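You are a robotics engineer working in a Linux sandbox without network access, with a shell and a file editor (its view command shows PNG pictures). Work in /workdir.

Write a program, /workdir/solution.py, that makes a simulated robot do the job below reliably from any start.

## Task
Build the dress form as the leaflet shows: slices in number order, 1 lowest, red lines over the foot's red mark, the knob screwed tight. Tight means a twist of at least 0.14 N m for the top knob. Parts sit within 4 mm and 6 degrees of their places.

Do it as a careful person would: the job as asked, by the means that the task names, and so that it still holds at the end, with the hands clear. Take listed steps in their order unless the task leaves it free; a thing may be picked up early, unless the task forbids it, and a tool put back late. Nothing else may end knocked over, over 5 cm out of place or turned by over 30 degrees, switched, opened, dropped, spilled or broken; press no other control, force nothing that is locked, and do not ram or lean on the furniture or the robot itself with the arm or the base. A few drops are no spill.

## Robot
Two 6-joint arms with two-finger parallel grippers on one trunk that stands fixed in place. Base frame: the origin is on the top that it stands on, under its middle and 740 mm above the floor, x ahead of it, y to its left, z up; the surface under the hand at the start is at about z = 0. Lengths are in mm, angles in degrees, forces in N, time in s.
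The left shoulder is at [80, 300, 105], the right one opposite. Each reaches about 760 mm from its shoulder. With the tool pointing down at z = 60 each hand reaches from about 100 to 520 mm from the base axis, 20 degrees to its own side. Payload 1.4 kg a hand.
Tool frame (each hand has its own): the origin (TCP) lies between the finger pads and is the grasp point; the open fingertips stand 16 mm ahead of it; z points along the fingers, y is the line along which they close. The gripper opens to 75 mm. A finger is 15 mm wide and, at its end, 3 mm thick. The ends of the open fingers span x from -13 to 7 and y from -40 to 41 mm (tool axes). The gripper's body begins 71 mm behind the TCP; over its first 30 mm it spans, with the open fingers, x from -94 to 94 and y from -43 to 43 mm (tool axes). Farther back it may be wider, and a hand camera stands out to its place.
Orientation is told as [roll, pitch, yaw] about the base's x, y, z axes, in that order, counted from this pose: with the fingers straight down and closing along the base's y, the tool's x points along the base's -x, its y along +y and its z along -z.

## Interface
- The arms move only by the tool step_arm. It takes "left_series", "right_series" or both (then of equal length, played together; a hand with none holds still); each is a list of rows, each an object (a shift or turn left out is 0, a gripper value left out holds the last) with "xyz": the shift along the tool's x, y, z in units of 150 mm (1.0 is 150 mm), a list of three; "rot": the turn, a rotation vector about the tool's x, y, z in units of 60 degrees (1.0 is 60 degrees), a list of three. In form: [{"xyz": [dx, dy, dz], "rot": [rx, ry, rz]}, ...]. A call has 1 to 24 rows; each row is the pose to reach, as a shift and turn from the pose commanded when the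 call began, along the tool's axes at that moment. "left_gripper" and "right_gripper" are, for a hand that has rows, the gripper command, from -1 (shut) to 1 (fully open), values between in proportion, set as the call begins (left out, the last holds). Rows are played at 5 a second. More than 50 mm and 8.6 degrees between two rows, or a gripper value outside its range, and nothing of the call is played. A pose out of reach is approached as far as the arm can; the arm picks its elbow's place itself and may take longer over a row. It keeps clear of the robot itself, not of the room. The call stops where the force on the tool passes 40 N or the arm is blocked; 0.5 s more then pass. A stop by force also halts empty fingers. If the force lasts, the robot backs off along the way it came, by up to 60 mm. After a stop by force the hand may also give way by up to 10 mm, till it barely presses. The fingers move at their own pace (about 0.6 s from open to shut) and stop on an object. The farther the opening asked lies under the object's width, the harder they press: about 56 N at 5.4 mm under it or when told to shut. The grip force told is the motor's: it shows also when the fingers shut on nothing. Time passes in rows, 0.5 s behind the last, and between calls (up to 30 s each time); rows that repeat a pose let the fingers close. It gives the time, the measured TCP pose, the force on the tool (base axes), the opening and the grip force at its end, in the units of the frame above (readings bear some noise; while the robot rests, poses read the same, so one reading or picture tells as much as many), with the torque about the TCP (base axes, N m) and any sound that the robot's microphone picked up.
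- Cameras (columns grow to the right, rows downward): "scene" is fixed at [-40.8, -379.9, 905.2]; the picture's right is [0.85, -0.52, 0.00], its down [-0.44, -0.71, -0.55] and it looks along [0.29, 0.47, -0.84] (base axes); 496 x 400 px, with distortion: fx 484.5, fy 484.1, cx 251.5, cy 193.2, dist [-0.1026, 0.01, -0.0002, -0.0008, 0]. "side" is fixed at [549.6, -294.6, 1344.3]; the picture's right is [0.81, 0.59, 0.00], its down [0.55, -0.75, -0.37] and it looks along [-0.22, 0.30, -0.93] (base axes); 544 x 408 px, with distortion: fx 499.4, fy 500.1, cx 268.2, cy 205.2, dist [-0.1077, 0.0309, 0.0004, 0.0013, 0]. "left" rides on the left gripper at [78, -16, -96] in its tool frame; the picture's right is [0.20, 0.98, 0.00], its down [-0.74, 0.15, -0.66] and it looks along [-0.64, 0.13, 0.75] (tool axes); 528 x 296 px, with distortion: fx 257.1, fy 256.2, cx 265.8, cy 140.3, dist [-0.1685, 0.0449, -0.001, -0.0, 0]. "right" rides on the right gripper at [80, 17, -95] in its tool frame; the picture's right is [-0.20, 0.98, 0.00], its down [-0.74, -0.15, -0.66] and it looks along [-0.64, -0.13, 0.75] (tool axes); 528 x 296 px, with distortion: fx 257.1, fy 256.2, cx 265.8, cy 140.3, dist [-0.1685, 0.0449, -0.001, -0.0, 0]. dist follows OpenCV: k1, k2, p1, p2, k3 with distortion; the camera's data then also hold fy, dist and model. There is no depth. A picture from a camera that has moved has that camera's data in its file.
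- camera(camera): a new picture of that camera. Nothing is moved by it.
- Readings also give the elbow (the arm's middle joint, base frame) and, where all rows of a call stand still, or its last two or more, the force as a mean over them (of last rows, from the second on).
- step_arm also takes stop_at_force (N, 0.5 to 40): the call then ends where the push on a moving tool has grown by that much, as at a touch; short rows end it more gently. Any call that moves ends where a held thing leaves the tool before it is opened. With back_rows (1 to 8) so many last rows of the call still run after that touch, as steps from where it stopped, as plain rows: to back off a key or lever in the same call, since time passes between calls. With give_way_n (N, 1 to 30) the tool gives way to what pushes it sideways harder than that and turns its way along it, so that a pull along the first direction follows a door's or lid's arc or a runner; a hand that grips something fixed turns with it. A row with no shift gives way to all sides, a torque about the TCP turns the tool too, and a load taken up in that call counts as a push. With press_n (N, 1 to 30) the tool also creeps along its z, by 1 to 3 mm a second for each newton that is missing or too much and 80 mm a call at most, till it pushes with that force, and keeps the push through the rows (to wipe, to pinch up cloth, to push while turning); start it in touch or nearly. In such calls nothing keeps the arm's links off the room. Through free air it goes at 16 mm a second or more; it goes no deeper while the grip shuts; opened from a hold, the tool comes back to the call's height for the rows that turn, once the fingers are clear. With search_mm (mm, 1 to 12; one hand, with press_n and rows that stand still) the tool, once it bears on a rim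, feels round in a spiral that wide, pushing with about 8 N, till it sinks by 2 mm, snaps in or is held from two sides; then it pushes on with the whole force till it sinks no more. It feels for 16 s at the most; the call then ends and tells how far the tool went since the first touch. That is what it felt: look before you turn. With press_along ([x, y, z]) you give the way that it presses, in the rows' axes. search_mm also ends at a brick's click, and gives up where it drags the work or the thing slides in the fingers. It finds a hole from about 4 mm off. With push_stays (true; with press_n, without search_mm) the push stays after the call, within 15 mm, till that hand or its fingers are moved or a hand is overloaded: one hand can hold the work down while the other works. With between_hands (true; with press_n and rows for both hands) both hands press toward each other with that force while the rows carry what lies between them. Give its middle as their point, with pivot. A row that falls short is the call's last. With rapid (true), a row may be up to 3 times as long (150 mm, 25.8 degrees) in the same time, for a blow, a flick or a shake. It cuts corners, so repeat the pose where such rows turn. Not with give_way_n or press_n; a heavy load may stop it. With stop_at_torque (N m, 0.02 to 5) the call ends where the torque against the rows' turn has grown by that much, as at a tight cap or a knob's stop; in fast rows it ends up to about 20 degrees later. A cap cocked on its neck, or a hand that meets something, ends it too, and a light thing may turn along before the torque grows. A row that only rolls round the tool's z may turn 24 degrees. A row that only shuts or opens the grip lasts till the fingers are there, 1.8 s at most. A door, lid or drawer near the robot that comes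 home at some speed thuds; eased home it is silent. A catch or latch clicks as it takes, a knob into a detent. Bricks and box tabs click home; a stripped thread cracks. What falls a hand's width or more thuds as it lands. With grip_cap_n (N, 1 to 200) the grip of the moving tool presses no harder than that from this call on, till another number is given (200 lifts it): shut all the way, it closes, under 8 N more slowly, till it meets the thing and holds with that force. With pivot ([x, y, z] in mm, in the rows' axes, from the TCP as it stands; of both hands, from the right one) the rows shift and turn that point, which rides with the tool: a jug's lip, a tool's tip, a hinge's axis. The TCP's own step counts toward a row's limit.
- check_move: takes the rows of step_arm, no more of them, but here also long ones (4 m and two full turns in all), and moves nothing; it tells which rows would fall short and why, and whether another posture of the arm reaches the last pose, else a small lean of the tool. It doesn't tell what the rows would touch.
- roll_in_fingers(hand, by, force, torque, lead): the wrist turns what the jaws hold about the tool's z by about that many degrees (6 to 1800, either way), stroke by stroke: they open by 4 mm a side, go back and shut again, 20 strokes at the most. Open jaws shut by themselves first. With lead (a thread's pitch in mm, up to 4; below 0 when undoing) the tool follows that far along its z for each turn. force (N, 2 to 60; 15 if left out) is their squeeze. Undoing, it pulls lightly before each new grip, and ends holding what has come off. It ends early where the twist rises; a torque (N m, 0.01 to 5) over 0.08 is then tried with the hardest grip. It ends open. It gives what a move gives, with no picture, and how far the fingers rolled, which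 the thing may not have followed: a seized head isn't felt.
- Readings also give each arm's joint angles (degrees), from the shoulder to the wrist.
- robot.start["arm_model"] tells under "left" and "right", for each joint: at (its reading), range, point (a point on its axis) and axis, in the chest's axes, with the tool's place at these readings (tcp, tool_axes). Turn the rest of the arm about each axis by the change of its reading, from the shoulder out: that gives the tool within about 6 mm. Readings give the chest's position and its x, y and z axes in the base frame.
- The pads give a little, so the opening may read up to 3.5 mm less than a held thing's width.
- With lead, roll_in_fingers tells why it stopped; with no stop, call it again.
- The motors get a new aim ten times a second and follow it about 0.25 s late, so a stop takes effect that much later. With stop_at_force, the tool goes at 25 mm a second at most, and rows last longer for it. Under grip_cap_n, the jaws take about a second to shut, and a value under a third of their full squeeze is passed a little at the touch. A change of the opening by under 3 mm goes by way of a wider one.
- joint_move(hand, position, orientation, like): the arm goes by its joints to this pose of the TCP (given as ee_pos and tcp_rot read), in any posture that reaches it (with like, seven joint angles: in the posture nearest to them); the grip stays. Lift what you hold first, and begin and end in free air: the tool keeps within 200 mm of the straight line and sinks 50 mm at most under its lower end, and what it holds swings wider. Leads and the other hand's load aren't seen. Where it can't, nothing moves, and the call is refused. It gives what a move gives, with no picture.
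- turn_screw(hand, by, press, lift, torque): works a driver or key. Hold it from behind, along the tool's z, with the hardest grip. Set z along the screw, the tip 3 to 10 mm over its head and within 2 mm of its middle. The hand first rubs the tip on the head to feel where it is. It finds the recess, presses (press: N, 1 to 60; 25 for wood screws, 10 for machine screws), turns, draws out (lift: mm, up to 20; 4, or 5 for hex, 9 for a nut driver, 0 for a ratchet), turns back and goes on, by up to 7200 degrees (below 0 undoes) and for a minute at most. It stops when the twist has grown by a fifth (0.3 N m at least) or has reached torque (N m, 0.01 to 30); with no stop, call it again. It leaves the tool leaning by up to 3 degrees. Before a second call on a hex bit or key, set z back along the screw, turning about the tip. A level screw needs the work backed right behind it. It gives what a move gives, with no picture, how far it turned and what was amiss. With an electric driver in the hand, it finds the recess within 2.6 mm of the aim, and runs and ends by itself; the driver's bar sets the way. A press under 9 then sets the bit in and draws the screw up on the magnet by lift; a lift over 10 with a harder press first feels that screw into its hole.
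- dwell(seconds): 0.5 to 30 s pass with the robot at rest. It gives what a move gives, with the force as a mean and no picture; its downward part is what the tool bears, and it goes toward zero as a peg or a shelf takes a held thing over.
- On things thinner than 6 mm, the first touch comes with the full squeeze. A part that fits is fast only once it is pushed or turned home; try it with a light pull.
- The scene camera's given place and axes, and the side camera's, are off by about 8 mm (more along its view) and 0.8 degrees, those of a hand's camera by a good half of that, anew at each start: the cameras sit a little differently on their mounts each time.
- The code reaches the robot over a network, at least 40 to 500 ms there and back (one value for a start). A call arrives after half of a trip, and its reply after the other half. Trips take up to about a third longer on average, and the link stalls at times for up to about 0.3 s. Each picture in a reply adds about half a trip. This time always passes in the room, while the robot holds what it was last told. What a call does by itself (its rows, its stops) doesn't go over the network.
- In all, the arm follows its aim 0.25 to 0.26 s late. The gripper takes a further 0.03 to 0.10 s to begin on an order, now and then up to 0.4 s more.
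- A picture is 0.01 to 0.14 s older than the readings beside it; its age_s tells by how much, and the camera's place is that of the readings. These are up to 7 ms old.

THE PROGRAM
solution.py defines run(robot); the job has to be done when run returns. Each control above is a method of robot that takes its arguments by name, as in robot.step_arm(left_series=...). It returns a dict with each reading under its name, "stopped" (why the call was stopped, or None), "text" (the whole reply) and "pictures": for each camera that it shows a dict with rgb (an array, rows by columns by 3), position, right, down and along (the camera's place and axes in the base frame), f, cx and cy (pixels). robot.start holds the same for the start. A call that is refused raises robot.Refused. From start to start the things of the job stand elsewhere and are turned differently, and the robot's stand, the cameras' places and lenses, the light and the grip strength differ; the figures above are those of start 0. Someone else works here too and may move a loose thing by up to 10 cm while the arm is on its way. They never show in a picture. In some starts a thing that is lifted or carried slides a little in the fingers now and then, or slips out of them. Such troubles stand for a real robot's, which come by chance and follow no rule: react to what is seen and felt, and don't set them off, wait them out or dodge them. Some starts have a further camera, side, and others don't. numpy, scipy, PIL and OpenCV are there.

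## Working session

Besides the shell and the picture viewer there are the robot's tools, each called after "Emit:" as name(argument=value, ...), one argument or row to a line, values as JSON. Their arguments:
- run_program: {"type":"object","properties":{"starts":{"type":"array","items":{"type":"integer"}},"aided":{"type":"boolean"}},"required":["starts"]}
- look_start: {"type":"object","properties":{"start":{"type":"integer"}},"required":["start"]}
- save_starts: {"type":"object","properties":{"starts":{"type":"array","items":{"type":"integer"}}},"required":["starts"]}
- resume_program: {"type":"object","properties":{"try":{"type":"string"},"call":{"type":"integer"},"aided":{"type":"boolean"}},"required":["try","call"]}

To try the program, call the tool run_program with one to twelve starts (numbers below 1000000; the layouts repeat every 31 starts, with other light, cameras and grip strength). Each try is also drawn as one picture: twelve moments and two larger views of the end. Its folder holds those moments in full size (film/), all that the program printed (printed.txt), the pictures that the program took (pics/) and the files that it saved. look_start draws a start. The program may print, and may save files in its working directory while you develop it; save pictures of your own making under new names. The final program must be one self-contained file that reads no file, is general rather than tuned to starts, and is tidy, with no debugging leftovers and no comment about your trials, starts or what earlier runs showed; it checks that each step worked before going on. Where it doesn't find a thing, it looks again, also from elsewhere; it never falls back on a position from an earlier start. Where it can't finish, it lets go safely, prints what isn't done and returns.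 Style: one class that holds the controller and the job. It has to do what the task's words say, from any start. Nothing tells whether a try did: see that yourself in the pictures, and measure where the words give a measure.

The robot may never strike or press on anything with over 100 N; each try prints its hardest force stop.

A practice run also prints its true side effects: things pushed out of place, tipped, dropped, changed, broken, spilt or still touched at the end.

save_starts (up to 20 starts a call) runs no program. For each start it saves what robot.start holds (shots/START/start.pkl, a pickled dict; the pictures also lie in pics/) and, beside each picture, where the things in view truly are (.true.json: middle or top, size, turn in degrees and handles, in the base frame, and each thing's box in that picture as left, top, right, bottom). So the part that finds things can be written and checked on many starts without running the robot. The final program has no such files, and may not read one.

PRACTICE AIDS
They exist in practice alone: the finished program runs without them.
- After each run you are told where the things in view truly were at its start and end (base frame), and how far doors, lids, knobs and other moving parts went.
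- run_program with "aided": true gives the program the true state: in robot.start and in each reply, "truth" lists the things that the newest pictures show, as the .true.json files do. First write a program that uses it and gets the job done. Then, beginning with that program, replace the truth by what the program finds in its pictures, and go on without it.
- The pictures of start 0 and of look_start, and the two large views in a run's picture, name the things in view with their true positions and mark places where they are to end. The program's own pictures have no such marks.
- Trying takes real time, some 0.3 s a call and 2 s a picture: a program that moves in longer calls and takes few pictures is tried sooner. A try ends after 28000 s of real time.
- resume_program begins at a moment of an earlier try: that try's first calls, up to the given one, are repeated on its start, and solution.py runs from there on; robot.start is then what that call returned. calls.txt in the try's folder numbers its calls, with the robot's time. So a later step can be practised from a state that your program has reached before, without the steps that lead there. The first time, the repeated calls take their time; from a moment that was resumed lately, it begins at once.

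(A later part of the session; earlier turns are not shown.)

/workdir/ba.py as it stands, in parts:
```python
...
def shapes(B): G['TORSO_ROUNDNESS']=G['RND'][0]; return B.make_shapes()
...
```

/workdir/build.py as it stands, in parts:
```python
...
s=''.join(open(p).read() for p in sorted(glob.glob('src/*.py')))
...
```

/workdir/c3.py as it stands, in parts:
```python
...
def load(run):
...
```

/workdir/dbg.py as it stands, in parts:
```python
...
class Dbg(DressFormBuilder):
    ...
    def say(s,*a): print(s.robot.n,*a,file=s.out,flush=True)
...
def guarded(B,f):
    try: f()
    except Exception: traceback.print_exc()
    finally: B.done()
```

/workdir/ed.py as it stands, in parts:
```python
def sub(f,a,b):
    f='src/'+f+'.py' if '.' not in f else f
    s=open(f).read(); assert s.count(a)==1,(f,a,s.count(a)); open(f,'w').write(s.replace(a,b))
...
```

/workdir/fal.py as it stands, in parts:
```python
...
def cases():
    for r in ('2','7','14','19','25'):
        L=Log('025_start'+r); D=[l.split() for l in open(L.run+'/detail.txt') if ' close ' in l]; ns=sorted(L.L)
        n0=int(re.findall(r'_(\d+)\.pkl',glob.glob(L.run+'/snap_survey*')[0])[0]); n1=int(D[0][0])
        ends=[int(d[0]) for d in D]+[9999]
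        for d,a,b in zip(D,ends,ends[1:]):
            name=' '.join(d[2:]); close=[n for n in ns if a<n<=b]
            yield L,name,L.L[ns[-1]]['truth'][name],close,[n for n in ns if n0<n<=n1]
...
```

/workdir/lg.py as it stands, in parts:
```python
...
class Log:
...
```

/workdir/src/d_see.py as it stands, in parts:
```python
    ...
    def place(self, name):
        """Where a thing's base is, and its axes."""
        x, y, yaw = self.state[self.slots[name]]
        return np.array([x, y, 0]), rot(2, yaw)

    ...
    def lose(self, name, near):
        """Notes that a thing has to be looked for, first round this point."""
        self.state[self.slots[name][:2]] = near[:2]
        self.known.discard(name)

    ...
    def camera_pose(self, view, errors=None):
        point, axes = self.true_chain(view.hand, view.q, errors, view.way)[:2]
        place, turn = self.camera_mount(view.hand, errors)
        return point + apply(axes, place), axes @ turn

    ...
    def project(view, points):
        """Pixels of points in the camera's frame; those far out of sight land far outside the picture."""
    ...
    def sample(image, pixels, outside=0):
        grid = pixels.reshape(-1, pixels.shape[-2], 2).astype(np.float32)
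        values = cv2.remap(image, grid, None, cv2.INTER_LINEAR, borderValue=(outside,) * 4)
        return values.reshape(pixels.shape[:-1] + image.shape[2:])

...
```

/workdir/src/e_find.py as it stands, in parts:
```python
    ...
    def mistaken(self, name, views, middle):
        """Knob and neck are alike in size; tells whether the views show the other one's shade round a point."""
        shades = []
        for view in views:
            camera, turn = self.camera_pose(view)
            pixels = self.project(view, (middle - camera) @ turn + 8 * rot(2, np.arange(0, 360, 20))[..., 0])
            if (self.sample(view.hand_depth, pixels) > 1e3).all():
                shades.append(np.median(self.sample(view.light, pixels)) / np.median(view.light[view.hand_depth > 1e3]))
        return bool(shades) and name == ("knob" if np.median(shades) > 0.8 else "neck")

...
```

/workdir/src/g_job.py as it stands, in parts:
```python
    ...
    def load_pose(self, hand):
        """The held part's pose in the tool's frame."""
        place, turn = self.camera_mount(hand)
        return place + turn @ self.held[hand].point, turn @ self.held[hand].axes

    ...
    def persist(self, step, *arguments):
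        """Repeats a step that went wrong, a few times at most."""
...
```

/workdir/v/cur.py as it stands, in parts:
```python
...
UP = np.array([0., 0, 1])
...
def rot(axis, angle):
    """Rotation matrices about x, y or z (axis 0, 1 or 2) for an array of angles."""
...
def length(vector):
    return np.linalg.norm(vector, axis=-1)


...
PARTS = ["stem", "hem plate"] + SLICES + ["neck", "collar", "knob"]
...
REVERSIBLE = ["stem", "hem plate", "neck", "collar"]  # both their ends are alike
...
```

```bash
cd /workdir; sed -n 270,520p src/g_job.py; cat d1.py d4.py dbg.py
```

```text
            self.check_foot()
        raise Trouble("the foot could not be set right")

    def move_foot(self, hand, turn, tilt, way):
        """Grips the rod and turns the foot on the table, taking most of its weight if it also has to shift."""
        self.use(hand)
        point, axes = self.foot_grasp_pose(way[0], turn, tilt)
        self.travel(hand, self.joints_for(hand, point - ROD_APPROACH * axes[:, 2], axes), ROD_OPENING)
        if "rod" not in self.observe_form(self.look(hand)):
            return
        while way[1, 3] > 5 and self.slack(hand, self.joints_for(hand, *self.foot_grasp_pose(way, turn, tilt)),
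                                           way[:, 3]).min() < 3:
            way = way * [1, 1, 1, 0.85]
        points, axes = self.foot_grasp_pose(way, turn, tilt)
        self.slide(hand, points[0], axes[0])
        self.settle(hand, points[0], axes[0], within=1)
        self.grip(hand, 0)
        try:
            if self.opening(hand) > 2:
                self.trace(hand, points, axes, 6)
        finally:
            point, end_axes = self.pose(hand)
            self.put("foot", self.state[self.slots["foot"]] + way[0, :3]
                     + np.r_[(point - points[0])[:2], to_rotvec(end_axes @ axes[0].T)[2]], [5, 5, 7])
            self.let_go(hand)

    def fetch(self, name):
        """Takes a part in the building hand, first laying it elsewhere if it can't go from where it is to the rod."""
        for _ in range(4):
            self.locate(name)
            grasp = self.plan_grasp(name)
            if grasp:
                return self.pick(self.builder, name, *grasp)
            places, worths = self.waiting_places(name)
            hand, turn, tilt = self.plan_move(name, places, worths)
            self.pick(hand, name, turn, tilt)
            self.lay_aside(hand, places, worths)
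        raise Trouble(f"no grip takes the {name} to the rod")

    def rod_pose(self, height, offset=(0, 0, 0)):
        """The tool's pose with its part's base at a height on the rod, offset along and across the hand and in yaw."""
        held, (point, axes) = self.held[self.builder], self.place("foot")
        shift = axes @ rot(2, held.yaw + held.turn) @ [offset[0], offset[1], height]
        return self.carry_pose(self.builder, point + shift, axes @ rot(2, held.yaw + offset[2]))

    def aim_at_rod(self):
        """Brings the held part over the rod, looking at both until they line up."""
        hand, held = self.builder, self.held[self.builder]
        rooms = {}
        for held.yaw in [0] if held.name in SLICES else range(0, 360, 10):
            points, axes = map(np.array, zip(self.rod_pose(ROD_TOP + 15), self.rod_pose(self.release_height())))
            aside = abs(wrap(bearing(axes[0, :, 2]) - self.radial(hand, points[0])))
            rooms[held.yaw] = min(self.margin(hand, points, axes, held.opening, ["foot"]), 6) - aside / 30
        held.yaw = max(rooms, key=rooms.get)
        if rooms[held.yaw] < -6:
            raise Trouble(f"the {held.name} sits too badly in the fingers")
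        self.travel(hand, self.joints_for(hand, *self.rod_pose(ROD_TOP + 15)))
        for _ in range(3):
            view = self.look(hand)
            self.measure_load(view)
            seen = self.observe_form(view)
            if seen and length(self.rod_pose(ROD_TOP + 15)[0] - self.pose(hand)[0]) < 3:
                return
            self.slide(hand, *self.rod_pose(ROD_TOP + 15))
        if not seen:
            self.free_hands()
            self.set_foot()
            raise Trouble("the rod is not where it was")

    def release_height(self):
        return max(self.seat() + 1.5, ROD_TOP - 85)

    def lower(self, height, offset):
        """Lowers the held part along the rod. Tells whether it got there; the soft arm gives way if it is held up."""
        self.slide(self.builder, *self.rod_pose(height, offset), stride=6)
        return self.load_place(self.builder)[2] < height + 5

    def hover(self, height, offset):
        self.slide(self.builder, *self.rod_pose(height, offset))
        self.settle(self.builder, *self.rod_pose(height, offset))

    def wiggle(self, height, radius, rounds):
        """Keeps bearing on the held part and leads it round a narrowing spiral, with a little twist."""
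        shares = np.linspace(1, 0, 10 * rounds)
        offsets = [(0, 0, 0)] + [share * rot(2, 360 * rounds * share)[[0, 1, 1], 0] * [radius, radius, 6] for share in shares]
        self.trace(self.builder, *map(np.array, zip(*(self.rod_pose(height, offset) for offset in offsets))), 4)
        self.unsettle("foot", 1)

    def lift_off(self):
        """Lifts the held part clear of the rod's end and looks at both again."""
        hand = self.builder
        self.slide(hand, self.pose(hand)[0] + (ROD_TOP + 15 - self.load_place(hand)[2]) * UP, lag=0)
        self.unsettle("foot", 1.5)
        view = self.look(hand)
        self.measure_load(view)
        self.observe_form(view)

    def thread(self):
        """Puts the held part on the rod, trying a little to each side if it meets the rod's end."""
        hand, release = self.builder, self.release_height()
        over_stud, on_shaft = max(ROD_TOP - 12, release), max(ROD_TOP - 27, release - 1.5)
        for offset in ROD_TRIES:
            self.hover(ROD_TOP + 4, offset)
            if self.lower(over_stud, offset):
                if not self.lower(on_shaft, offset):
                    self.wiggle(on_shaft, 5, 2)
                if self.load_place(hand)[2] < on_shaft + 5:
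                    return self.lower(release, offset)
            self.lift_off()
        raise Trouble(f"the {self.held[hand].name} does not go on the rod")

    def stack(self, name):
        """Fetches a part, threads it and checks that it has slid to its seat. One lost over the rod may be there."""
        if name not in self.known and length(self.place(name)[0] - self.place("foot")[0]) < 30 and self.seated(name):
            return
        self.fetch(name)
        self.aim_at_rod()
        try:
            self.thread()
        except Trouble:
            if self.held[self.builder] and self.load_place(self.builder)[2] > ROD_TOP - 5:
                raise
        self.unsettle("foot", 0.7)
        self.lose(name, self.place("foot")[0])
        self.let_go(self.builder)
        if not self.seated(name):
            if self.search(name):
                raise Trouble(f"the {name} is not on the rod")
            self.stacked.append(name)
            print(f"The {name} was let go on the rod, but its seat could not be made out.")

    def seated(self, name):
        """Counts a part as stacked if a view, from where the hand is or from elsewhere, shows it on its seat."""
        self.stacked.append(name)
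        seat, seen = self.place("foot")[0] + self.seat() * UP, False
        try:
            seen = self.seat(name) > 130 and name in self.observe_form(self.look(self.builder))
            seen = seen or any(name in self.observe_form(view) for count in (1, 3)
                               for view in self.views_of(seat, 280, range(0, 61, 10), count))
        finally:
            if not seen:
                self.stacked.pop()
        return seen

    def held_gap(self):
        """Looks how far the held part's base is above the collar."""
        view = self.look(self.builder)
        point = self.measure_load(view).point
        self.observe_form(view)
        collar, axes, _ = self.relative(view, "collar")
        found = self.observe(view, "collar")
        return (point - (found.point if found and found.good else collar)) @ axes[:, 2] - self.shapes["collar"].height

    def start_knob(self):
        """Fetches the knob and feels for the stud's tip, which lets it sink a little once it is in the hole."""
        hand, wanted = self.builder, KNOB_STARTED
        self.fetch("knob")
        self.aim_at_rod()
        for offset in ROD_TRIES:
            self.hover(ROD_TOP + 3, offset)
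            self.lower(ROD_TOP - 6, offset)
            for radius in (3, 5):
                self.wiggle(ROD_TOP, radius, radius - 1)
                gap = self.held_gap()
                if gap < wanted:
                    self.slide(hand, self.pose(hand)[0], lag=1.5)
                    self.stacked.append("knob")
                    return self.let_go(hand)
                wanted = np.clip(gap - 2, wanted, KNOB_STARTED + 0.7)
            self.lift_off()
        raise Trouble("the knob does not go on the stud")

    def knob_gap(self):
        """Looks how far the knob is above the collar. If it isn't on the rod, it counts as loose again."""
        view = self.look(self.builder)
        self.observe_form(view)
        point, axes, _ = self.relative(view, "knob")
        frame = np.kron(np.eye(2), axes)
        spread = frame @ np.diag(np.square([1.2, 1.2, 2.5, 1.5, 1.5, 0.1])) @ frame.T
        found = self.fit(view, self.shapes["knob"], point + 3 * axes[:, 2], axes, spread, view.hand_depth)
        if found is None or found.score * found.agreement < 0.2:
            self.stacked.remove("knob")
            self.known.discard("knob")
            self.back_off(self.builder)
            raise Trouble("the knob is not on the stud")
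        return (found.point - point) @ axes[:, 2]

    def turn_knob(self, twists, force):
        """One clockwise stroke, which ends early if the knob is tight. Gives the angle turned and whether it is."""
        hand, (points, axes) = self.builder, self.knob_arc()
        self.slide(hand, points[0], axes[0])
        self.grip(hand, 0, force)
        turned, tight = 0, False
        for q in self.joints_for(hand, points, axes)[2::2]:
            if tight or self.opening(hand) < 22 or not self.play(hand, self.rows_between(hand, self.aim[hand], q, 30)):
                break
            turned += 2 * KNOB_STEP
            twists.append(self.reading[hand + "_ft_torque"][2])
            tight = np.mean(twists[-2:]) - np.clip(np.median(twists), 0, 0.1) > KNOB_TWIST
        self.grip(hand, self.open_for("knob"))
        return turned, tight

    def fit_knob(self):
        """Screws the knob down until it takes a firm twist; the form's own weight is all that holds against it."""
        if "knob" not in self.stacked:
            self.start_knob()
        hand, (points, axes) = self.builder, self.knob_arc()
        point, axes = points[len(points) // 2], axes[len(points) // 2]
        self.travel(hand, self.joints_for(hand, point - APPROACH * axes[:, 2], axes), self.open_for("knob"))
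        gap, total, twists = self.knob_gap(), 0, [0]
        self.slide(hand, point, axes)
        while total < 9 * 360:
            turned, tight = self.turn_knob(twists, 25 if gap > 5.5 and total < 540 else FULL_GRIP)
            gap, total = self.knob_gap(), total + (1000 if tight else max(turned, 30))
            if tight and gap < 4:
                return self.back_off(hand)
        self.back_off(hand)
        raise Trouble("the knob does not get tight")

    def persist(self, step, *arguments):
        """Repeats a step that went wrong, a few times at most."""
        for tries_left in range(5, -1, -1):
            try:
                self.free_hands()
                return step(*arguments)
            except Trouble as trouble:
                if not tries_left:
                    raise
                print(f"{trouble}; trying again")

    def build(self):
        try:
            self.explore()
            self.persist(self.set_foot)
            for name in PARTS[:-1]:
                self.persist(self.stack, name)
            self.persist(self.fit_knob)
            print("The dress form is built and its knob is tight.")
        except (Trouble, self.robot.Refused) as trouble:
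            print(f"Stopped: {trouble}. Not done: {', '.join(name for name in PARTS if name not in self.stacked)}.")
        for hand in SIDE:
            with contextlib.suppress(Trouble, self.robot.Refused):
                self.free_hands()
                self.use(hand)


def run(robot):
    DressFormBuilder(robot).build()
def run(robot):
    B=Dbg(robot); guarded(B,B.build)
class Drop(Dbg):
    drop=None
    def follow(s,hand,corners,stride,opening=None):
        if s.drop is None or not s.held[hand]: return Dbg.follow(s,hand,corners,stride,opening)
        c=[s.aim[hand],*corners]; rows=np.vstack([s.rows_between(hand,a,b,stride) for a,b in zip(c,c[1:])])
        k=int(s.drop*len(rows)); s.drop=None; s.held[hand]=None
        if k: s.play(hand,rows[:k])
        s.from_=s.pose(hand)[0]; s.play(hand,rows[min(k,len(rows)-1):k+3],75); raise Trouble('dropped')
def run(robot):
    B=Drop(robot); rng=np.random.default_rng(int(abs(robot.start['left_ee_pos'][0])*10))
    def reg(names):
        B.robot.camera(camera='scene')
        for n in names:
            t=B.robot.T[n]; B.put(n,np.r_[t['centre'][:2],t['yaw']],[3,3,5])
    def go():
        B.explore(); B.persist(B.set_foot); done=[]; B.snap('drops')
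        for name in rng.permutation(PARTS):
            name=str(name); h=B.builder
            try:
                B.locate(name); g=B.plan_grasp(name)
                if not g: continue
                B.pick(h,name,*g); B.drop=rng.uniform(0.1,0.95); B.aim_at_rod()
            except Trouble as e:
                B.drop=None
                if str(e)!='dropped':
                    print(name,e); B.free_hands(); continue
            B.travel(h,PARKED); done.append(name); reg(done); t=B.robot.T[name]
            print('%s z%d d%d -> z%+d t%d'%(name,B.from_[2],length(B.from_[:2]-t['centre'][:2]),t['centre'][2]-B.shapes[name].height/2,t['tilt']),end='; ')
        B.snap('survey'); B.survey(10); B.snap('close')
        odd=[n for n in PARTS if B.robot.T[n]['tilt']>2 or abs(B.robot.T[n]['centre'][2]-B.shapes[n].height/2)>2]
        print('\nodd',[(n,B.robot.T[n]['tilt']) for n in odd])
        for n in odd:
            B.say('close',n)
            try: list(B.views_of(np.array(B.robot.T[n]['centre'],float),240,[-20,-10,0,10,20,30],4))
            except Trouble as e: print(n,e)
    guarded(B,go)
import pickle,time,traceback,os,json
np.set_printoptions(precision=1,suppress=True,linewidth=200)
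NM={'dress form foot':'foot','turned stem':'stem','hem plate':'hem plate','pale neck':'neck','brass collar':'collar','top knob':'knob'}
NM.update({f'number {w} slice':f'slice {i+1}' for i,w in enumerate('one two three four five six seven eight nine'.split())})
class Tap:
    def __init__(s,r,n=0): s.r=r; s.n=n; s.start=r.start; s.Refused=r.Refused; s.T={}; s.calls=[]; s.take(r.start)
    def take(s,rep):
        for t in rep.get('truth') or []: s.T[NM.get(t['name'],t['name'])]=t
    def __getattr__(s,k):
        def f(**a):
            s.n+=1; rep=getattr(s.r,k)(**a); s.take(rep)
            s.calls.append((s.n,k,{x:y for x,y in a.items() if 'series' not in x},{x:y for x,y in rep.items() if x not in('pictures','truth')}))
            if rep.get('stopped') or any('out of reach' in x for x in rep): s.stops=s.__dict__.get('stops',0)+1; s.stops<6 and print('  !call',s.n,str(rep.get('stopped'))[:70],[rep[x][:70] for x in rep if 'reach' in x])
            if k!='camera':
                for x in rep:
                    if 'sound' in x or 'heard' in x or 'microphone' in x: s.sounds=getattr(s,'sounds',[]) if 'sounds' in s.__dict__ else []; s.sounds.append((s.n,rep[x]))
            return rep
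        return f
KEEP='snags way aim aim_lost held stacked known first_scores builder table room first_places state spread mount posture random'.split()
class Dbg(DressFormBuilder):
    verbose=0
    def __init__(s,robot,snap=None):
        s.log=[]; s.out=open('detail.txt','w')
        if snap:
            d=pickle.load(open(snap,'rb')); robot.start.setdefault('pictures',{}); robot.start['pictures']=d['pics']
        DressFormBuilder.__init__(s,Tap(robot,d['n'] if snap else 0)); s.pics={h:{k:v for k,v in robot.start['pictures'][h].items() if k!='rgb'} for h in SIDE}
        if snap: s.__dict__.update(d['vars']); s.reading=dict(d['reading'],**{k:v for k,v in robot.start.items() if k!='pictures'})
    def say(s,*a): print(s.robot.n,*a,file=s.out,flush=True)
    def snap(s,tag): pickle.dump(dict(n=s.robot.n,pics=s.pics,reading={k:v for k,v in s.reading.items() if k!='pictures'},vars={k:getattr(s,k) for k in KEEP+[x for x in getattr(s,'more',[])] if hasattr(s,k)}),open('snap_%s_%d.pkl'%(tag.replace(' ',''),s.robot.n),'wb'))
    def look(s,hand):
        v=DressFormBuilder.look(s,hand); import copy,sys
        s.log.append(dict(n=s.robot.n,hand=hand,by=sys._getframe(1).f_code.co_name,picture={k:x for k,x in v.picture.items() if k!='rgb'},way=v.way,opening=v.opening,state=s.state.copy(),spread=s.spread.copy(),posture=dict(s.posture),held=copy.deepcopy(s.held),known=set(s.known),stacked=list(s.stacked),truth=dict(s.robot.T)))
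        return v
    def observe(s,view,name):
        f=DressFormBuilder.observe(s,view,name)
        if s.verbose: s.say('   see',name,None if f is None else 'sc %.2f ag %.2f su %.1f sh %.2f %s %s'%(f.score,f.agreement,f.surprise,f.share,f.change,'' if f.good else 'BAD'))
        return f
    def find(s,*a):
        v,s.verbose=s.verbose,0; r=DressFormBuilder.find(s,*a); s.verbose=v; s.say('find',a[0],r,s.state[s.slots[a[0]]],s.first_scores.get(a[0])); return r
    def measure_load(s,view,*x):
        h=view.hand; p0,a0=s.load_pose(h); f=DressFormBuilder.measure_load(s,view,*x); p,a=s.load_pose(h); t=s.robot.T.get(s.held[h].name); A=s.pose(h)[1]@a
        s.say('   load sc %.2f ag %.2f'%(f.score,f.agreement),'moved',p-p0,to_rotvec(a@a0.T),'tilt %.1f'%np.degrees(np.arccos(A[2,2])),'true',t and t['tilt'],'w %.1f'%s.opening(h)); return f
    def play(s,h,*a,**k):
        ok=DressFormBuilder.play(s,h,*a,**k); s.robot.calls[-1][3]['aim']=s.aim[h].copy(); s.robot.calls[-1][3]['q']=s.joints(h); s.robot.calls[-1][3]['by']=(lambda f:(f.f_back if f.f_code.co_name=='follow' else f).f_code.co_name)(__import__('sys')._getframe(1)); return ok
    def pick(s,*a): s.say('pick',*a,s.state[s.slots[a[1]]]); s.picks=getattr(s,'picks',0)+1; return DressFormBuilder.pick(s,*a)
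    def put_down(s,*a): s.say('put',*a); return DressFormBuilder.put_down(s,*a)
    def move_foot(s,*a): s.say('move foot',s.state[s.slots['foot']],*a[:3],a[3][0,2],a[3][-1]); return DressFormBuilder.move_foot(s,*a)
    def lower(s,height,offset):
        ok=DressFormBuilder.lower(s,height,offset); h=s.builder; held=s.held[h]; p,A=s.place('foot')
        e=(s.load_place(h)-p-height*UP)@(A@rot(2,held.yaw+held.turn)); s.say('   lower',round(height),offset,ok,e); s.blocks=getattr(s,'blocks',0)+(not ok and held.name!='knob'); return ok
    def held_gap(s):
        g=DressFormBuilder.held_gap(s); T=s.robot.T; s.say('   heldgap %.1f z %.1f'%(g,s.load_place(s.builder)[2]),'knob' in T and 'collar' in T and np.array(T['knob']['centre'])-T['collar']['centre']); return g
    def wiggle(s,*a):
        DressFormBuilder.wiggle(s,*a); s.say('   wiggle',a,'z %.1f'%s.load_place(s.builder)[2])
    def settle(s,h,p,a,**k):
        n=s.robot.n; DressFormBuilder.settle(s,h,p,a,**k); s.say('   settle',s.robot.n-n,'%.1f'%length(s.pose(h)[0]-p))
    def knob_gap(s):
        g=DressFormBuilder.knob_gap(s); T=s.robot.T; s.say('   gap %.1f'%g,'knob' in T and (T['knob']['centre'],T['knob']['yaw'],T['knob']['tilt'],T['slice 9']['yaw'])); return g
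    def turn_knob(s,tw,f):
        n=len(tw); r=DressFormBuilder.turn_knob(s,tw,f); s.say('stroke',f,r,tw[n:]); s.tw=tw; return r
    def explore(s):
        DressFormBuilder.explore(s); s.verbose=1; T=s.robot.T
        print('found',len(s.known),'missing',set(THINGS)-s.known,'hands',s.fit_hands(),'off',{n:int(length(s.place(n)[0][:2]-T[n]['centre'][:2])) for n in s.known if n in T and length(s.place(n)[0][:2]-T[n]['centre'][:2])>8})
    def persist(s,step,*a):
        tag=a[0] if a else step.__name__; s.snap(tag); s.say('=====',tag); s.picks=s.blocks=0
        r=DressFormBuilder.persist(s,step,*a); s.sum=getattr(s,'sum','')+' %s:%d/%d'%(tag[:2]+tag[-1],s.picks,s.blocks); return r
    def done(s):
        print('picks/blocks',getattr(s,'sum',''),'calls',s.robot.n,'t',s.reading.get('t'),'twists',getattr(s,'tw',[])[-5:])
        pickle.dump(s.log,open('log.pkl','wb')); pickle.dump(s.robot.calls,open('calls.pkl','wb')); s.snap('end')
def guarded(B,f):
    try: f()
    except Exception: traceback.print_exc()
    finally: B.done()
```

```bash
cd /workdir; cat t29.py; cat lg.py; cat fal.py; cat build.py ed.py; cat t30.py
```

```text
from lg import *
import collections
S=collections.defaultdict(list); F=collections.defaultdict(list)
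new=[(16,0),(16,6),(11.6,8.5),(12.8,16),(11.6,23.5),(16,26),(16,32),(5.8,32)]
for run in sorted(glob.glob('runs/022*'))+sorted(glob.glob('runs/025*')):
    L=Log(run); B=L.B; ns=[n for n in sorted(L.L) if L.L[n]['by']=='survey'][:24]
    if len(L.L)<26: continue
    nx=min(k for k in L.L if k>ns[-1]); e=L.L[nx]
    V=[L.view(n) for n in ns]; B.state,B.spread=e['state'].copy(),e['spread'].copy(); B.known=set(e['known']); out=''
    for name in ['stem','hem plate','knob','neck','collar','slice 1','slice 5','slice 9']:
        sh=B.shapes[name]; r=[]
        for v in V:
            p,A,_=B.relative(v,name)
            if p[2]<0.5*length(p) or length(p)>560: continue
            f=p+sh.faces.mean(1)@A.T; f=f[((sh.normals@A.T)*unit(f)).sum(-1)<-0.5]; px=B.project(v,f)
            if (B.sample(v.hand_depth,px)<1e3).any(): continue
            r.append(np.median(B.sample(v.light,px)[:,1])/np.median(v.light[v.hand_depth>1e3][:,1]))
        S[name].append(np.median(r) if r else np.nan)
        if name in SLICES: F[name].append(B.try_place(name,B.state[B.slots[name]],V)[0])
    a=B.try_place('stem',B.state[B.slots['stem']],V)[0]; old=B.shapes['stem']; circle=rot(2,np.arange(0,360,10))[:,:2,0]
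    B.shapes['stem']=B.mesh(np.array([np.c_[r*circle,np.full(36,z)] for r,z in new])); F['stem old'].append(a); F['stem new'].append(B.try_place('stem',B.state[B.slots['stem']],V)[0])
for n in S: print(n,np.array(S[n]))
for n in F: print(n,np.array(F[n]))
from dev import *
from PIL import Image
import copy,types
class Log:
    def __init__(s,run):
        run='runs/'+run if not run.startswith('runs') else run
        s.run=run; s.L={e['n']:e for e in pickle.load(open(run+'/log.pkl','rb'))}; s.C={c[0]:c for c in pickle.load(open(run+'/calls.pkl','rb'))}
        d=pickle.load(open(glob.glob(run+'/snap_end*')[0],'rb')); R=types.SimpleNamespace(start=dict(d['reading'],pictures=d['pics'])); R.camera=lambda camera:{'pictures':{camera:s.pic}}
        s.B=DressFormBuilder(R); s.B.__dict__.update(d['vars']); s.off=None
    def snap(s,tag):
        d=pickle.load(open(sorted(glob.glob(s.run+'/snap_%s*'%tag))[-1],'rb')); s.B.__dict__.update(d['vars']); s.B.reading.update(d['reading']); return s.B
    def rgb(s,n):
        if s.off is None:
            F=sorted([f for f in glob.glob(s.run+'/pics/*.png') if 'scene' not in f],key=lambda f:int(os.path.basename(f).split('_')[0])); s.off=dict(zip(sorted(s.L)[::-1],F[::-1]))
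        return np.array(Image.open(s.off[n]).convert('RGB'))
    def view(s,n,restore=True):
        e=s.L[n]; B=s.B; h=e['hand']
        if restore:
            for k in('state','spread','posture'): setattr(B,k,copy.deepcopy(e[k]))
        for k in('held','known','stacked'): setattr(B,k,copy.deepcopy(e[k]))
        s.pic=dict(e['picture'],rgb=s.rgb(n)); B.way[h]=e['way']; B.reading.update(s.C[max(k for k in s.C if k<=n and s.C[k][1]!='camera')][3]); B.reading[h+'_grip_width']=e['opening']
        return B.look(h)
    def calls(s,a,b,h='left'):
        for n in range(a,b+1):
            _,k,arg,r=s.C[n]
            if k=='camera': print(n,'cam'); continue
            print(n,k[:5],{x.replace(h+'_',''):(round(y,2) if isinstance(y,float) else y) for x,y in arg.items() if x not in('like','position','orientation')},'t',r['t'],r[h+'_ee_pos'],r[h+'_tcp_rot'],'F',r[h+'_force'],'w',r[h+'_grip_width'],r['stopped'] or '')
    def show(s,ns,cols=3,sc=1.0,gam=.7):
        sheet([cv2.putText(cv2.resize((255*(s.rgb(n)[...,::-1]/255.)**gam).astype(np.uint8),None,fx=sc,fy=sc),str(n),(4,16),0,.6,(0,255,255),2) for n in ns],cols)
from lg import *
import re
def cases():
    for r in ('2','7','14','19','25'):
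        L=Log('025_start'+r); D=[l.split() for l in open(L.run+'/detail.txt') if ' close ' in l]; ns=sorted(L.L)
        n0=int(re.findall(r'_(\d+)\.pkl',glob.glob(L.run+'/snap_survey*')[0])[0]); n1=int(D[0][0])
        ends=[int(d[0]) for d in D]+[9999]
        for d,a,b in zip(D,ends,ends[1:]):
            name=' '.join(d[2:]); close=[n for n in ns if a<n<=b]
            yield L,name,L.L[ns[-1]]['truth'][name],close,[n for n in ns if n0<n<=n1]
if __name__=='__main__':
    ims=[]
    for L,name,t,close,sur in cases():
        print(L.run,name,t['centre'],t['yaw'],t['tilt'],close,len(sur))
        for n in close[:4:1][1:4:2]:
            v=L.view(n); c,R=L.B.camera_pose(v); p=L.B.project(v,(np.array(t['centre'])-c)@R)
            im=cv2.getRectSubPix(v.picture['rgb'][...,::-1].copy(),(130,110),tuple(map(float,p))); ims.append(cv2.putText(cv2.resize(im,None,fx=2,fy=2,interpolation=cv2.INTER_CUBIC),name+' %d'%t['tilt'],(3,14),0,.5,(255,0,0),1))
    sheet(ims,6)
import sys,glob
s=''.join(open(p).read() for p in sorted(glob.glob('src/*.py')))
if len(sys.argv)>1: s=s[:s.index('\ndef run(robot)')]+'\n'+open('dbg.py').read()+open(sys.argv[1]).read()
compile(s,'solution.py','exec'); open('solution.py','w').write(s)
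def sub(f,a,b):
    f='src/'+f+'.py' if '.' not in f else f
    s=open(f).read(); assert s.count(a)==1,(f,a,s.count(a)); open(f,'w').write(s.replace(a,b))
def method(f,name,text):
    "replace a whole method"
    import re
    f='src/'+f+'.py'; s=open(f).read(); m=re.search(r'(    @staticmethod\n)?    def %s\('%name,s); assert m,name
    n=re.search(r'\n\n(?=    @|    def |    # ---|\ndef )',s[m.end():]); j=m.end()+n.start()+1 if n else len(s)
    text=text.strip('\n')
    open(f,'w').write(s[:m.start()]+(text+'\n'+s[j:] if text else s[j+1:]))
from fal import *
for k,(L,name,t,close,sur) in enumerate(cases()):
    if name in('hem plate','collar'): continue
    B=L.B; C=[L.view(n) for n in close]; c=np.array(t['centre'],float); B.known-={name}
    lie=B.make_out(name,C,c); t0=time.time()
    try: h,p,a,op,ends=B.plan_rescue(name,lie)
    except Trouble as e: print(k,name,e); continue
    room=B.table_margin(h,name,p,a,op); t1=time.time()
    place,turn=B.camera_mount(h); cam,R=p+a@place,a@turn
    B.held[h]=SimpleNamespace(name=name,point=(lie.middle-B.shapes[name].height/2*ends[:,2]-cam)@R,axes=R.T@ends,opening=op)
    PL,W=B.waiting_places(name); pts,ax=B.carry_pose(h,PL*[1,1,0],rot(2,PL[:,2])); flat=B.table_margin(h,name,pts,ax,op).max(); t2=time.time()
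    P,A=B.plan_release(h); off,tu=B.load_pose(h); low=(P+A@(off+B.shapes[name].faces[:,0]@tu.T).T.T[0])[2]; low=((off+B.shapes[name].faces[:,0]@tu.T)@A.T+P)[:,2].min()
    deg=lambda x:np.degrees(np.arccos(x))
    print(k,name,t['tilt'],'mist',B.mistaken(name,C,c),h,'pick tilt %.0f z %.0f room %.0f op %.0f | flat %.0f | release'%(deg(-a[2,2]),p[2],room,op,flat),P.round(0),'tilt %.0f lean %.0f drop %.0f room %.0f'%(deg(-A[2,2]),deg((A@tu)[2,2]),low,B.table_margin(h,name,P,A,op)),'%.1fs %.1fs'%(t1-t0,time.time()-t2),flush=True)
    B.held[h]=None
```

```bash
cd /workdir; python3 build.py d1.py; cat > t31.py <<'E'
from lg import *
def shades(B,views,middle):
    out=[]
    for view in views:
        camera,turn=B.camera_pose(view); p=(middle-camera)@turn
        px=B.project(view,p+8*rot(2,np.arange(0,360,20))[...,0])
        if (B.sample(view.hand_depth,px)>1e3).all():
            c=B.sample(view.light,px); t=np.median(view.light[view.hand_depth>1e3],0)
            out.append([np.median(c)/np.median(view.light[view.hand_depth>1e3]),*(np.median(c,0)/t),np.quantile(c[:,1],.75)/t[1]])
    return np.median(out,0) if out else None,len(out)
np.set_printoptions(precision=2)
for run in sorted(glob.glob('runs/022*'))+sorted(glob.glob('runs/025*')):
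    L=Log(run); B=L.B; ns=[n for n in sorted(L.L) if L.L[n]['by']=='survey'][:24]
    if len(L.L)<26: continue
    nx=min(k for k in L.L if k>ns[-1]); e=L.L[nx]
    V=[L.view(n) for n in ns]; B.state,B.spread=e['state'].copy(),e['spread'].copy(); B.known=set(e['known'])
    print(run,[(n,*shades(B,V,B.place(n)[0]+14*UP)) for n in('neck','knob')],flush=True)
from fal import cases
for k,(L,name,t,close,sur) in enumerate(cases()):
    if name in('neck','knob'):
        C=[L.view(n) for n in close]; print(k,name,t['tilt'],t['centre'],shades(L.B,C,np.array(t['centre'],float)))
E
python3 t31.py
```

```text
runs/022_start10 [('neck', array([1.3 , 1.36, 1.38, 1.3 , 1.45], dtype=float32), 9), ('knob', array([0.41, 0.56, 0.4 , 0.31, 0.46], dtype=float32), 9)]
runs/022_start33 [('neck', array([1.4 , 1.41, 1.41, 1.3 , 1.45], dtype=float32), 8), ('knob', array([0.41, 0.54, 0.39, 0.31, 0.43], dtype=float32), 9)]
runs/022_start35 [('neck', array([1.23, 1.3 , 1.33, 1.26, 1.36], dtype=float32), 2), ('knob', array([0.43, 0.58, 0.42, 0.33, 0.48], dtype=float32), 8)]
runs/022_start36 [('neck', array([1.35, 1.36, 1.39, 1.36, 1.46], dtype=float32), 7), ('knob', array([0.39, 0.53, 0.37, 0.28, 0.44], dtype=float32), 9)]
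runs/022_start39 [('neck', array([1.41, 1.45, 1.49, 1.44, 1.55], dtype=float32), 8), ('knob', array([0.42, 0.58, 0.41, 0.31, 0.47], dtype=float32), 8)]
runs/022_start54 [('neck', array([1.27, 1.37, 1.41, 1.35, 1.46], dtype=float32), 7), ('knob', array([0.41, 0.54, 0.38, 0.3 , 0.44], dtype=float32), 7)]
runs/022_start6 [('neck', array([1.37, 1.43, 1.42, 1.33, 1.5 ], dtype=float32), 8), ('knob', array([0.42, 0.57, 0.39, 0.31, 0.47], dtype=float32), 6)]
runs/025_start12 [('neck', array([1.19, 1.32, 1.35, 1.27, 1.39], dtype=float32), 7), ('knob', array([0.35, 0.52, 0.36, 0.27, 0.41], dtype=float32), 9)]
runs/025_start14 [('neck', array([1.25, 1.32, 1.33, 1.22, 1.4 ], dtype=float32), 8), ('knob', array([0.42, 0.56, 0.39, 0.31, 0.46], dtype=float32), 7)]
runs/025_start19 [('neck', array([1.31, 1.44, 1.47, 1.38, 1.51], dtype=float32), 8), ('knob', array([0.42, 0.55, 0.4 , 0.31, 0.47], dtype=float32), 8)]
runs/025_start2 [('neck', array([1.39, 1.37, 1.41, 1.31, 1.44], dtype=float32), 8), ('knob', array([0.41, 0.57, 0.39, 0.3 , 0.44], dtype=float32), 9)]
runs/025_start25 [('neck', array([1.29, 1.3 , 1.43, 1.31, 1.5 ], dtype=float32), 7), ('knob', array([0.4 , 0.55, 0.39, 0.31, 0.44], dtype=float32), 8)]
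runs/025_start7 [('neck', array([1.43, 1.43, 1.46, 1.44, 1.51], dtype=float32), 7), ('knob', array([0.41, 0.55, 0.38, 0.29, 0.42], dtype=float32), 9)]
7 knob 98 [273.0, -270.0, 13.0] (array([0.37, 0.43, 0.31, 0.23, 0.58], dtype=float32), 4)
10 knob 98 [138.0, -48.0, 13.0] (array([0.32, 0.4 , 0.3 , 0.23, 0.33], dtype=float32), 4)
14 knob 98 [454.0, -160.0, 13.0] (array([0.38, 0.46, 0.36, 0.31, 0.43], dtype=float32), 4)
16 neck 0 [297.0, -17.0, 26.0] (array([0.8 , 0.83, 0.8 , 0.63, 1.06], dtype=float32), 4)
```

```bash
cd /workdir; python3 - <<'E'
from ed import *
sub('e_find','''                shades.append(np.median(self.sample(view.light, pixels)) / np.median(view.light[view.hand_depth > 1e3]))
        return bool(shades) and name == ("knob" if np.median(shades) > 0.8 else "neck")''','''                green = view.light[..., 1]
                shades.append(np.median(self.sample(green, pixels)) / np.median(green[view.hand_depth > 1e3]))
        return bool(shades) and name == ("knob" if np.median(shades) > 0.58 else "neck")''')
E
python3 build.py d1.py; python3 t30.py; ls runs/025_start*/snap*; cat runs/025_start*/printed.txt | cut -c1-600
```

```text
0 stem 90 mist False right pick tilt 44 z 16 room 5 op 50 | flat -1 | release [236. -52.  17.] tilt 42 lean 4 drop 0 room 10 0.2s 2.6s
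1 slice 3 180 mist False right pick tilt 44 z 17 room 2 op 73 | flat -185 | release [164. -52.  86.] tilt 77 lean 59 drop 51 room 4 0.1s 2.6s
2 slice 6 180 mist False right pick tilt 43 z 18 room 3 op 71 | flat -177 | release [ 348. -244.   86.] tilt 77 lean 59 drop 60 room 6 0.1s 2.7s
3 stem 90 mist False left pick tilt 36 z 17 room -9 op 50 | flat -19 | release [ 92. 124.  21.] tilt 35 lean 20 drop 0 room 9 0.1s 3.0s
5 slice 2 22 mist False left pick tilt 42 z 28 room 7 op 75 | flat 12 | release [244. 156.  21.] tilt 35 lean 1 drop -0 room 9 0.0s 2.2s
6 slice 3 15 mist False right pick tilt 37 z 25 room 2 op 73 | flat 30 | release [ 180. -140.   19.] tilt 28 lean nan drop -0 room 18 0.1s 3.2s
7 knob 98 mist False right pick tilt 20 z 18 room 2 op 43 | flat -69 | release [ 252. -156.   28.] tilt 49 lean 29 drop 9 room 6 0.2s 2.5s
8 stem 90 mist False right pick tilt 36 z 18 room 17 op 50 | flat -19 | release [ 540. -268.   28.] tilt 49 lean 6 drop 10 room 6 0.2s 2.6s
9 slice 1 0 mist False right pick tilt 29 z 35 room 1 op 75 | flat 45 | release [ 236. -236.   18.] tilt 28 lean 0 drop 0 room 22 0.0s 1.8s
10 knob 98 mist False left pick tilt 12 z 16 room 4 op 43 | flat -103 | release [308. 300.  43.] tilt 56 lean 32 drop 24 room 6 0.2s 2.9s
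11 stem 90 mist False left pick tilt 36 z 15 room 9 op 57 | flat -16 | release [292. -44.  22.] tilt 35 lean 24 drop 0 room 4 0.3s 2.8s
12 slice 9 148 mist False left pick tilt 45 z 27 room 0 op 61 | flat -182 | release [300. -60.  86.] tilt 77 lean 59 drop 52 room 4 0.0s 2.6s
14 knob 98 mist False right pick tilt 20 z 17 room 1 op 46 | flat -72 | release [ 92. -84.  58.] tilt 63 lean 23 drop 41 room 6 0.1s 2.3s
15 slice 7 180 mist False right pick tilt 44 z 17 room -4 op 72 | flat -199 | release [ 260. -204.   19.] tilt 42 lean 178 drop -0 room 6 0.1s 3.1s
16 neck 0 mist False right pick tilt 33 z 36 room 2 op 44 | flat 34 | release [ 244. -172.   19.] tilt 35 lean 1 drop 0 room 24 0.2s 2.7s
runs/025_start12/snap_end_653.pkl
runs/025_start12/snap_set_foot_55.pkl
runs/025_start14/snap_close_187.pkl
runs/025_start14/snap_drops_59.pkl
runs/025_start14/snap_end_211.pkl
runs/025_start14/snap_set_foot_55.pkl
runs/025_start14/snap_survey_134.pkl
runs/025_start19/snap_close_235.pkl
runs/025_start19/snap_drops_75.pkl
runs/025_start19/snap_end_267.pkl
runs/025_start19/snap_set_foot_55.pkl
runs/025_start19/snap_survey_181.pkl
runs/025_start2/snap_close_234.pkl
runs/025_start2/snap_drops_77.pkl
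runs/025_start2/snap_end_261.pkl
runs/025_start2/snap_set_foot_55.pkl
runs/025_start2/snap_survey_182.pkl
runs/025_start25/snap_close_199.pkl
runs/025_start25/snap_drops_74.pkl
runs/025_start25/snap_end_215.pkl
runs/025_start25/snap_set_foot_55.pkl
runs/025_start25/snap_survey_147.pkl
runs/025_start7/snap_close_243.pkl
runs/025_start7/snap_drops_93.pkl
runs/025_start7/snap_end_285.pkl
runs/025_start7/snap_set_foot_55.pkl
runs/025_start7/snap_survey_191.pkl
found 15 missing set() hands ['left', 'right'] off {}
the foot could not be set right; trying again
the foot could not be set right; trying again
the foot could not be set right; trying again
the foot could not be set right; trying again
the foot could not be set right; trying again
Traceback (most recent call last):
  File "solution.py", line 1852, in guarded
    try: f()
         ~^^
  File "solution.py", line 1870, in go
    B.explore(); B.persist(B.set_foot); done=[]; B.snap('drops')
                 ~~~~~~~~~^^^^^^^^^^^^
  File "solution.py", line 1847, in persist
    r=DressFormBuilder.persist(s,step,*a); s.sum=getattr(s,'sum','')+' %s:%d/%d'%(tag[:2]+tag[-1],s.picks,s.blocks); return r
  File "solution.py", line 1760, in persist
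    return step(*arguments)
  File "solution.py", line 1541, in set_foot
    raise Trouble("the foot could not be set right")
<run_path>.Trouble: the foot could not be set right
picks/blocks  calls 653 t 1352.7 twists []
found 15 missing set() hands ['left', 'right'] off {}
slice 1 z344 d206 -> z+17 t0; hem plate z225 d4 -> z+0 t0; stem z297 d123 -> z-1 t90; knob z288 d47 -> z+0 t98; slice 9 z319 d16 -> z+0 t0; neck the neck is not where it was

odd [('stem', 90), ('slice 1', 0), ('knob', 98)]
picks/blocks  set:0/0 calls 211 t 363.8 twists []
found 15 missing set() hands ['left', 'right'] off {}
slice 7 z261 d105 -> z+0 t0; stem z169 d165 -> z-1 t90; knob z175 d147 -> z+0 t98; slice 9 z311 d33 -> z+8 t148; collar z218 d25 -> z+0 t180; slice 1 z144 d14 -> z+0 t0; hem plate z186 d16 -> z+0 t0; neck the neck is not where it was

odd [('stem', 90), ('slice 9', 148), ('collar', 180), ('knob', 98)]
picks/blocks  set:0/0 calls 267 t 511.2 twists []
found 15 missing set() hands ['left', 'right'] off {}
stem z249 d51 -> z-1 t90; slice 6 z292 d235 -> z+0 t180; neck z282 d22 -> z+0 t0; slice 3 z307 d54 -> z+0 t180; slice 5 z208 d114 -> z+0 t0; collar z330 d4 -> z+0 t0; knob z145 d5 -> z+0 t0; 
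odd [('stem', 90), ('slice 3', 180), ('slice 6', 180)]
picks/blocks  set:0/0 calls 261 t 513.6 twists []
found 15 missing set() hands ['left', 'right'] off {}
collar z94 d5 -> z+0 t0; slice 7 z295 d40 -> z+0 t180; hem plate z144 d9 -> z+0 t0; neck z286 d10 -> z+17 t0; slice 5 z257 d203 -> z+0 t0; 
odd [('slice 7', 180), ('neck', 0)]
picks/blocks  set:0/0 calls 215 t 368.8 twists []
found 15 missing set() hands ['left', 'right'] off {}
stem z303 d106 -> z-1 t90; slice 1 z120 d4 -> z+0 t0; slice 2 z308 d25 -> z+10 t22; knob z198 d159 -> z+0 t98; collar z176 d2 -> z+0 t0; neck the neck is not where it was
slice 3 z303 d18 -> z+7 t15; hem plate z287 d31 -> z+0 t180; 
odd [('stem', 90), ('hem plate', 180), ('slice 2', 22), ('slice 3', 15), ('knob', 98)]
picks/blocks  set:0/0 calls 285 t 570.9 twists []/workdir/t30.py:13: RuntimeWarning: invalid value encountered in arccos
  deg=lambda x:np.degrees(np.arccos(x))
```

```bash
cd /workdir; cat > d5.py <<'E'
import glob
class Rec(Dbg):
    def make_out(s,name,views,near):
        l=Dbg.make_out(s,name,views,near); t=s.robot.T[name]
        s.say('   make_out',name,len(views),near[:2],'->',l.middle,'axis',l.axes[:,2].round(2),'sc %.2f ev %.0f'%(l.score,l.evidence),'true',t['centre'],t['tilt']); return l
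    def plan_rescue(s,name,lie):
        p=Dbg.plan_rescue(s,name,lie); s.say('rescue',name,p[0],p[1],p[2][:,2].round(2),'op %.0f'%p[3]); s.res=getattr(s,'res',0)+1; return p
    def plan_release(s,h):
        P,A=Dbg.plan_release(s,h); o,t=s.load_pose(h); s.say('release',P,A[:,2].round(2),'lean %.0f'%np.degrees(np.arccos(np.clip((A@t)[2,2],-1,1)))); return P,A
def recover(B,rng):
    odd=[n for n in PARTS if 2<B.robot.T[n]['tilt']<(178 if n in REVERSIBLE else 181) or abs(B.robot.T[n]['centre'][2]-B.shapes[n].height/2)>2]
    odd.sort(key=lambda n:-B.robot.T[n]['centre'][2])
    for n in odd:
        t0=B.robot.T[n]; c=B.robot.n; B.res=0
        B.lose(n,np.array(t0['centre'],float)+rng.normal(0,60,3))
        try: B.persist(B.locate,n)
        except Trouble as e: print('FAIL',n,e)
        B.robot.camera(camera='scene'); t=B.robot.T[n]
        print(n,'tilt',t0['tilt'],'->',t['tilt'],'z%+d'%(t['centre'][2]-B.shapes[n].height/2),'err %.0f'%length(B.place(n)[0][:2]-t['centre'][:2]),'rescues',B.res,'calls',B.robot.n-c)
def run(robot):
    for f in glob.glob('/workdir/runs/025_*/snap_close*'):
        d=pickle.load(open(f,'rb'))
        if length(np.array(d['reading']['left_ee_pos'])-robot.start['left_ee_pos'])+length(np.array(d['reading']['right_ee_pos'])-robot.start['right_ee_pos'])<1.5: break
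    else: raise SystemExit('no snap')
    B=Rec(robot,f); B.verbose=0; B.robot.T=dict(pickle.load(open(os.path.dirname(f)+'/log.pkl','rb'))[-1]['truth'])
    guarded(B,lambda:recover(B,np.random.default_rng(1)))
E
python3 build.py d5.py; tail -3 runs/025_start7/calls.txt; sed -n 243,244p runs/025_start7/calls.txt
```

```text
283 569.6 s camera
284 570.9 s step_arm
285 571.1 s camera
243 501.7 s camera
244 507.5 s step_arm
```

Emit:
resume_program(
  try="025_start7",
  call=243,
  aided=true,
)

```text
start 7: the program ran to its end; ended at 1211 s after 271 calls; force stops 0; side effects: none; picture: runs/026_start7/film.png
truly, at the start (base frame, mm): dress form foot middle [344.0, 62.0, 125.0], turned 6.0 degrees; turned stem middle [421.0, 167.0, 16.0], turned 111.0 degrees; hem plate middle [489.0, 324.0, 5.0], turned -53.0 degrees; number one slice middle [314.0, -124.0, 9.0], turned -172.0 degrees; number two slice middle [378.0, 304.0, 9.0], turned -105.0 degrees; number three slice middle [191.0, 169.0, 9.0], turned -169.0 degrees; number four slice middle [231.0, 254.0, 9.0], turned -171.0 degrees; number five slice middle [133.0, -24.0, 9.0], turned -119.0 degrees; number six slice middle [472.0, 76.0, 9.0], turned -99.0 degrees; number seven slice middle [170.0, 78.0, 9.0], turned -154.0 degrees; number eight slice middle [343.0, 187.0, 9.0], turned 98.0 degrees; number nine slice middle [474.0, -22.0, 9.0], turned -3.0 degrees; pale neck middle [378.0, -250.0, 9.0], turned -80.0 degrees; brass collar middle [400.0, -114.0, 5.0], turned -82.0 degrees; top knob middle [227.0, -123.0, 14.0], turned -84.0 degrees; peg rail middle [330.0, -326.0, 22.0], turned 0.0 degrees
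truly, at the end (base frame, mm): dress form foot middle [343.0, 60.0, 125.0], turned 123.0 degrees; turned stem middle [242.0, 145.0, 16.0], turned 150.0 degrees; hem plate middle [421.0, 91.0, 5.0], turned 25.0 degrees; number one slice middle [331.0, -116.0, 9.0], turned 173.0 degrees; number two slice middle [448.0, 212.0, 9.0], turned -100.0 degrees; number three slice middle [244.0, 13.0, 9.0], turned -173.0 degrees; number four slice middle [231.0, 254.0, 9.0], turned -171.0 degrees; number five slice middle [133.0, -24.0, 9.0], turned -119.0 degrees; number six slice middle [470.0, 76.0, 9.0], turned -96.0 degrees; number seven slice middle [170.0, 78.0, 9.0], turned -154.0 degrees; number eight slice middle [340.0, 194.0, 9.0], turned 99.0 degrees; number nine slice middle [474.0, -22.0, 9.0], turned -3.0 degrees; pale neck middle [357.0, -194.0, 9.0], turned -59.0 degrees; brass collar middle [398.0, -84.0, 5.0], turned -91.0 degrees; top knob middle [147.0, -130.0, 14.0], turned -7.0 degrees; reel stand base middle [310.0, -640.0, 9.0], turned -90.0 degrees
slice 2 tilt 22 -> 0 z+0 err 4 rescues 1 calls 45
slice 3 tilt 15 -> 0 z+0 err 1 rescues 1 calls 44
stem tilt 90 -> 0 z+0 err 2 rescues 1 calls 42
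knob tilt 98 -> 0 z+0 err 4 rescues 4 calls 140
picks/blocks  sl2:0/0 sl3:0/0 stm:0/0 knb:0/0 calls 514 t 1206.1 twists []
```

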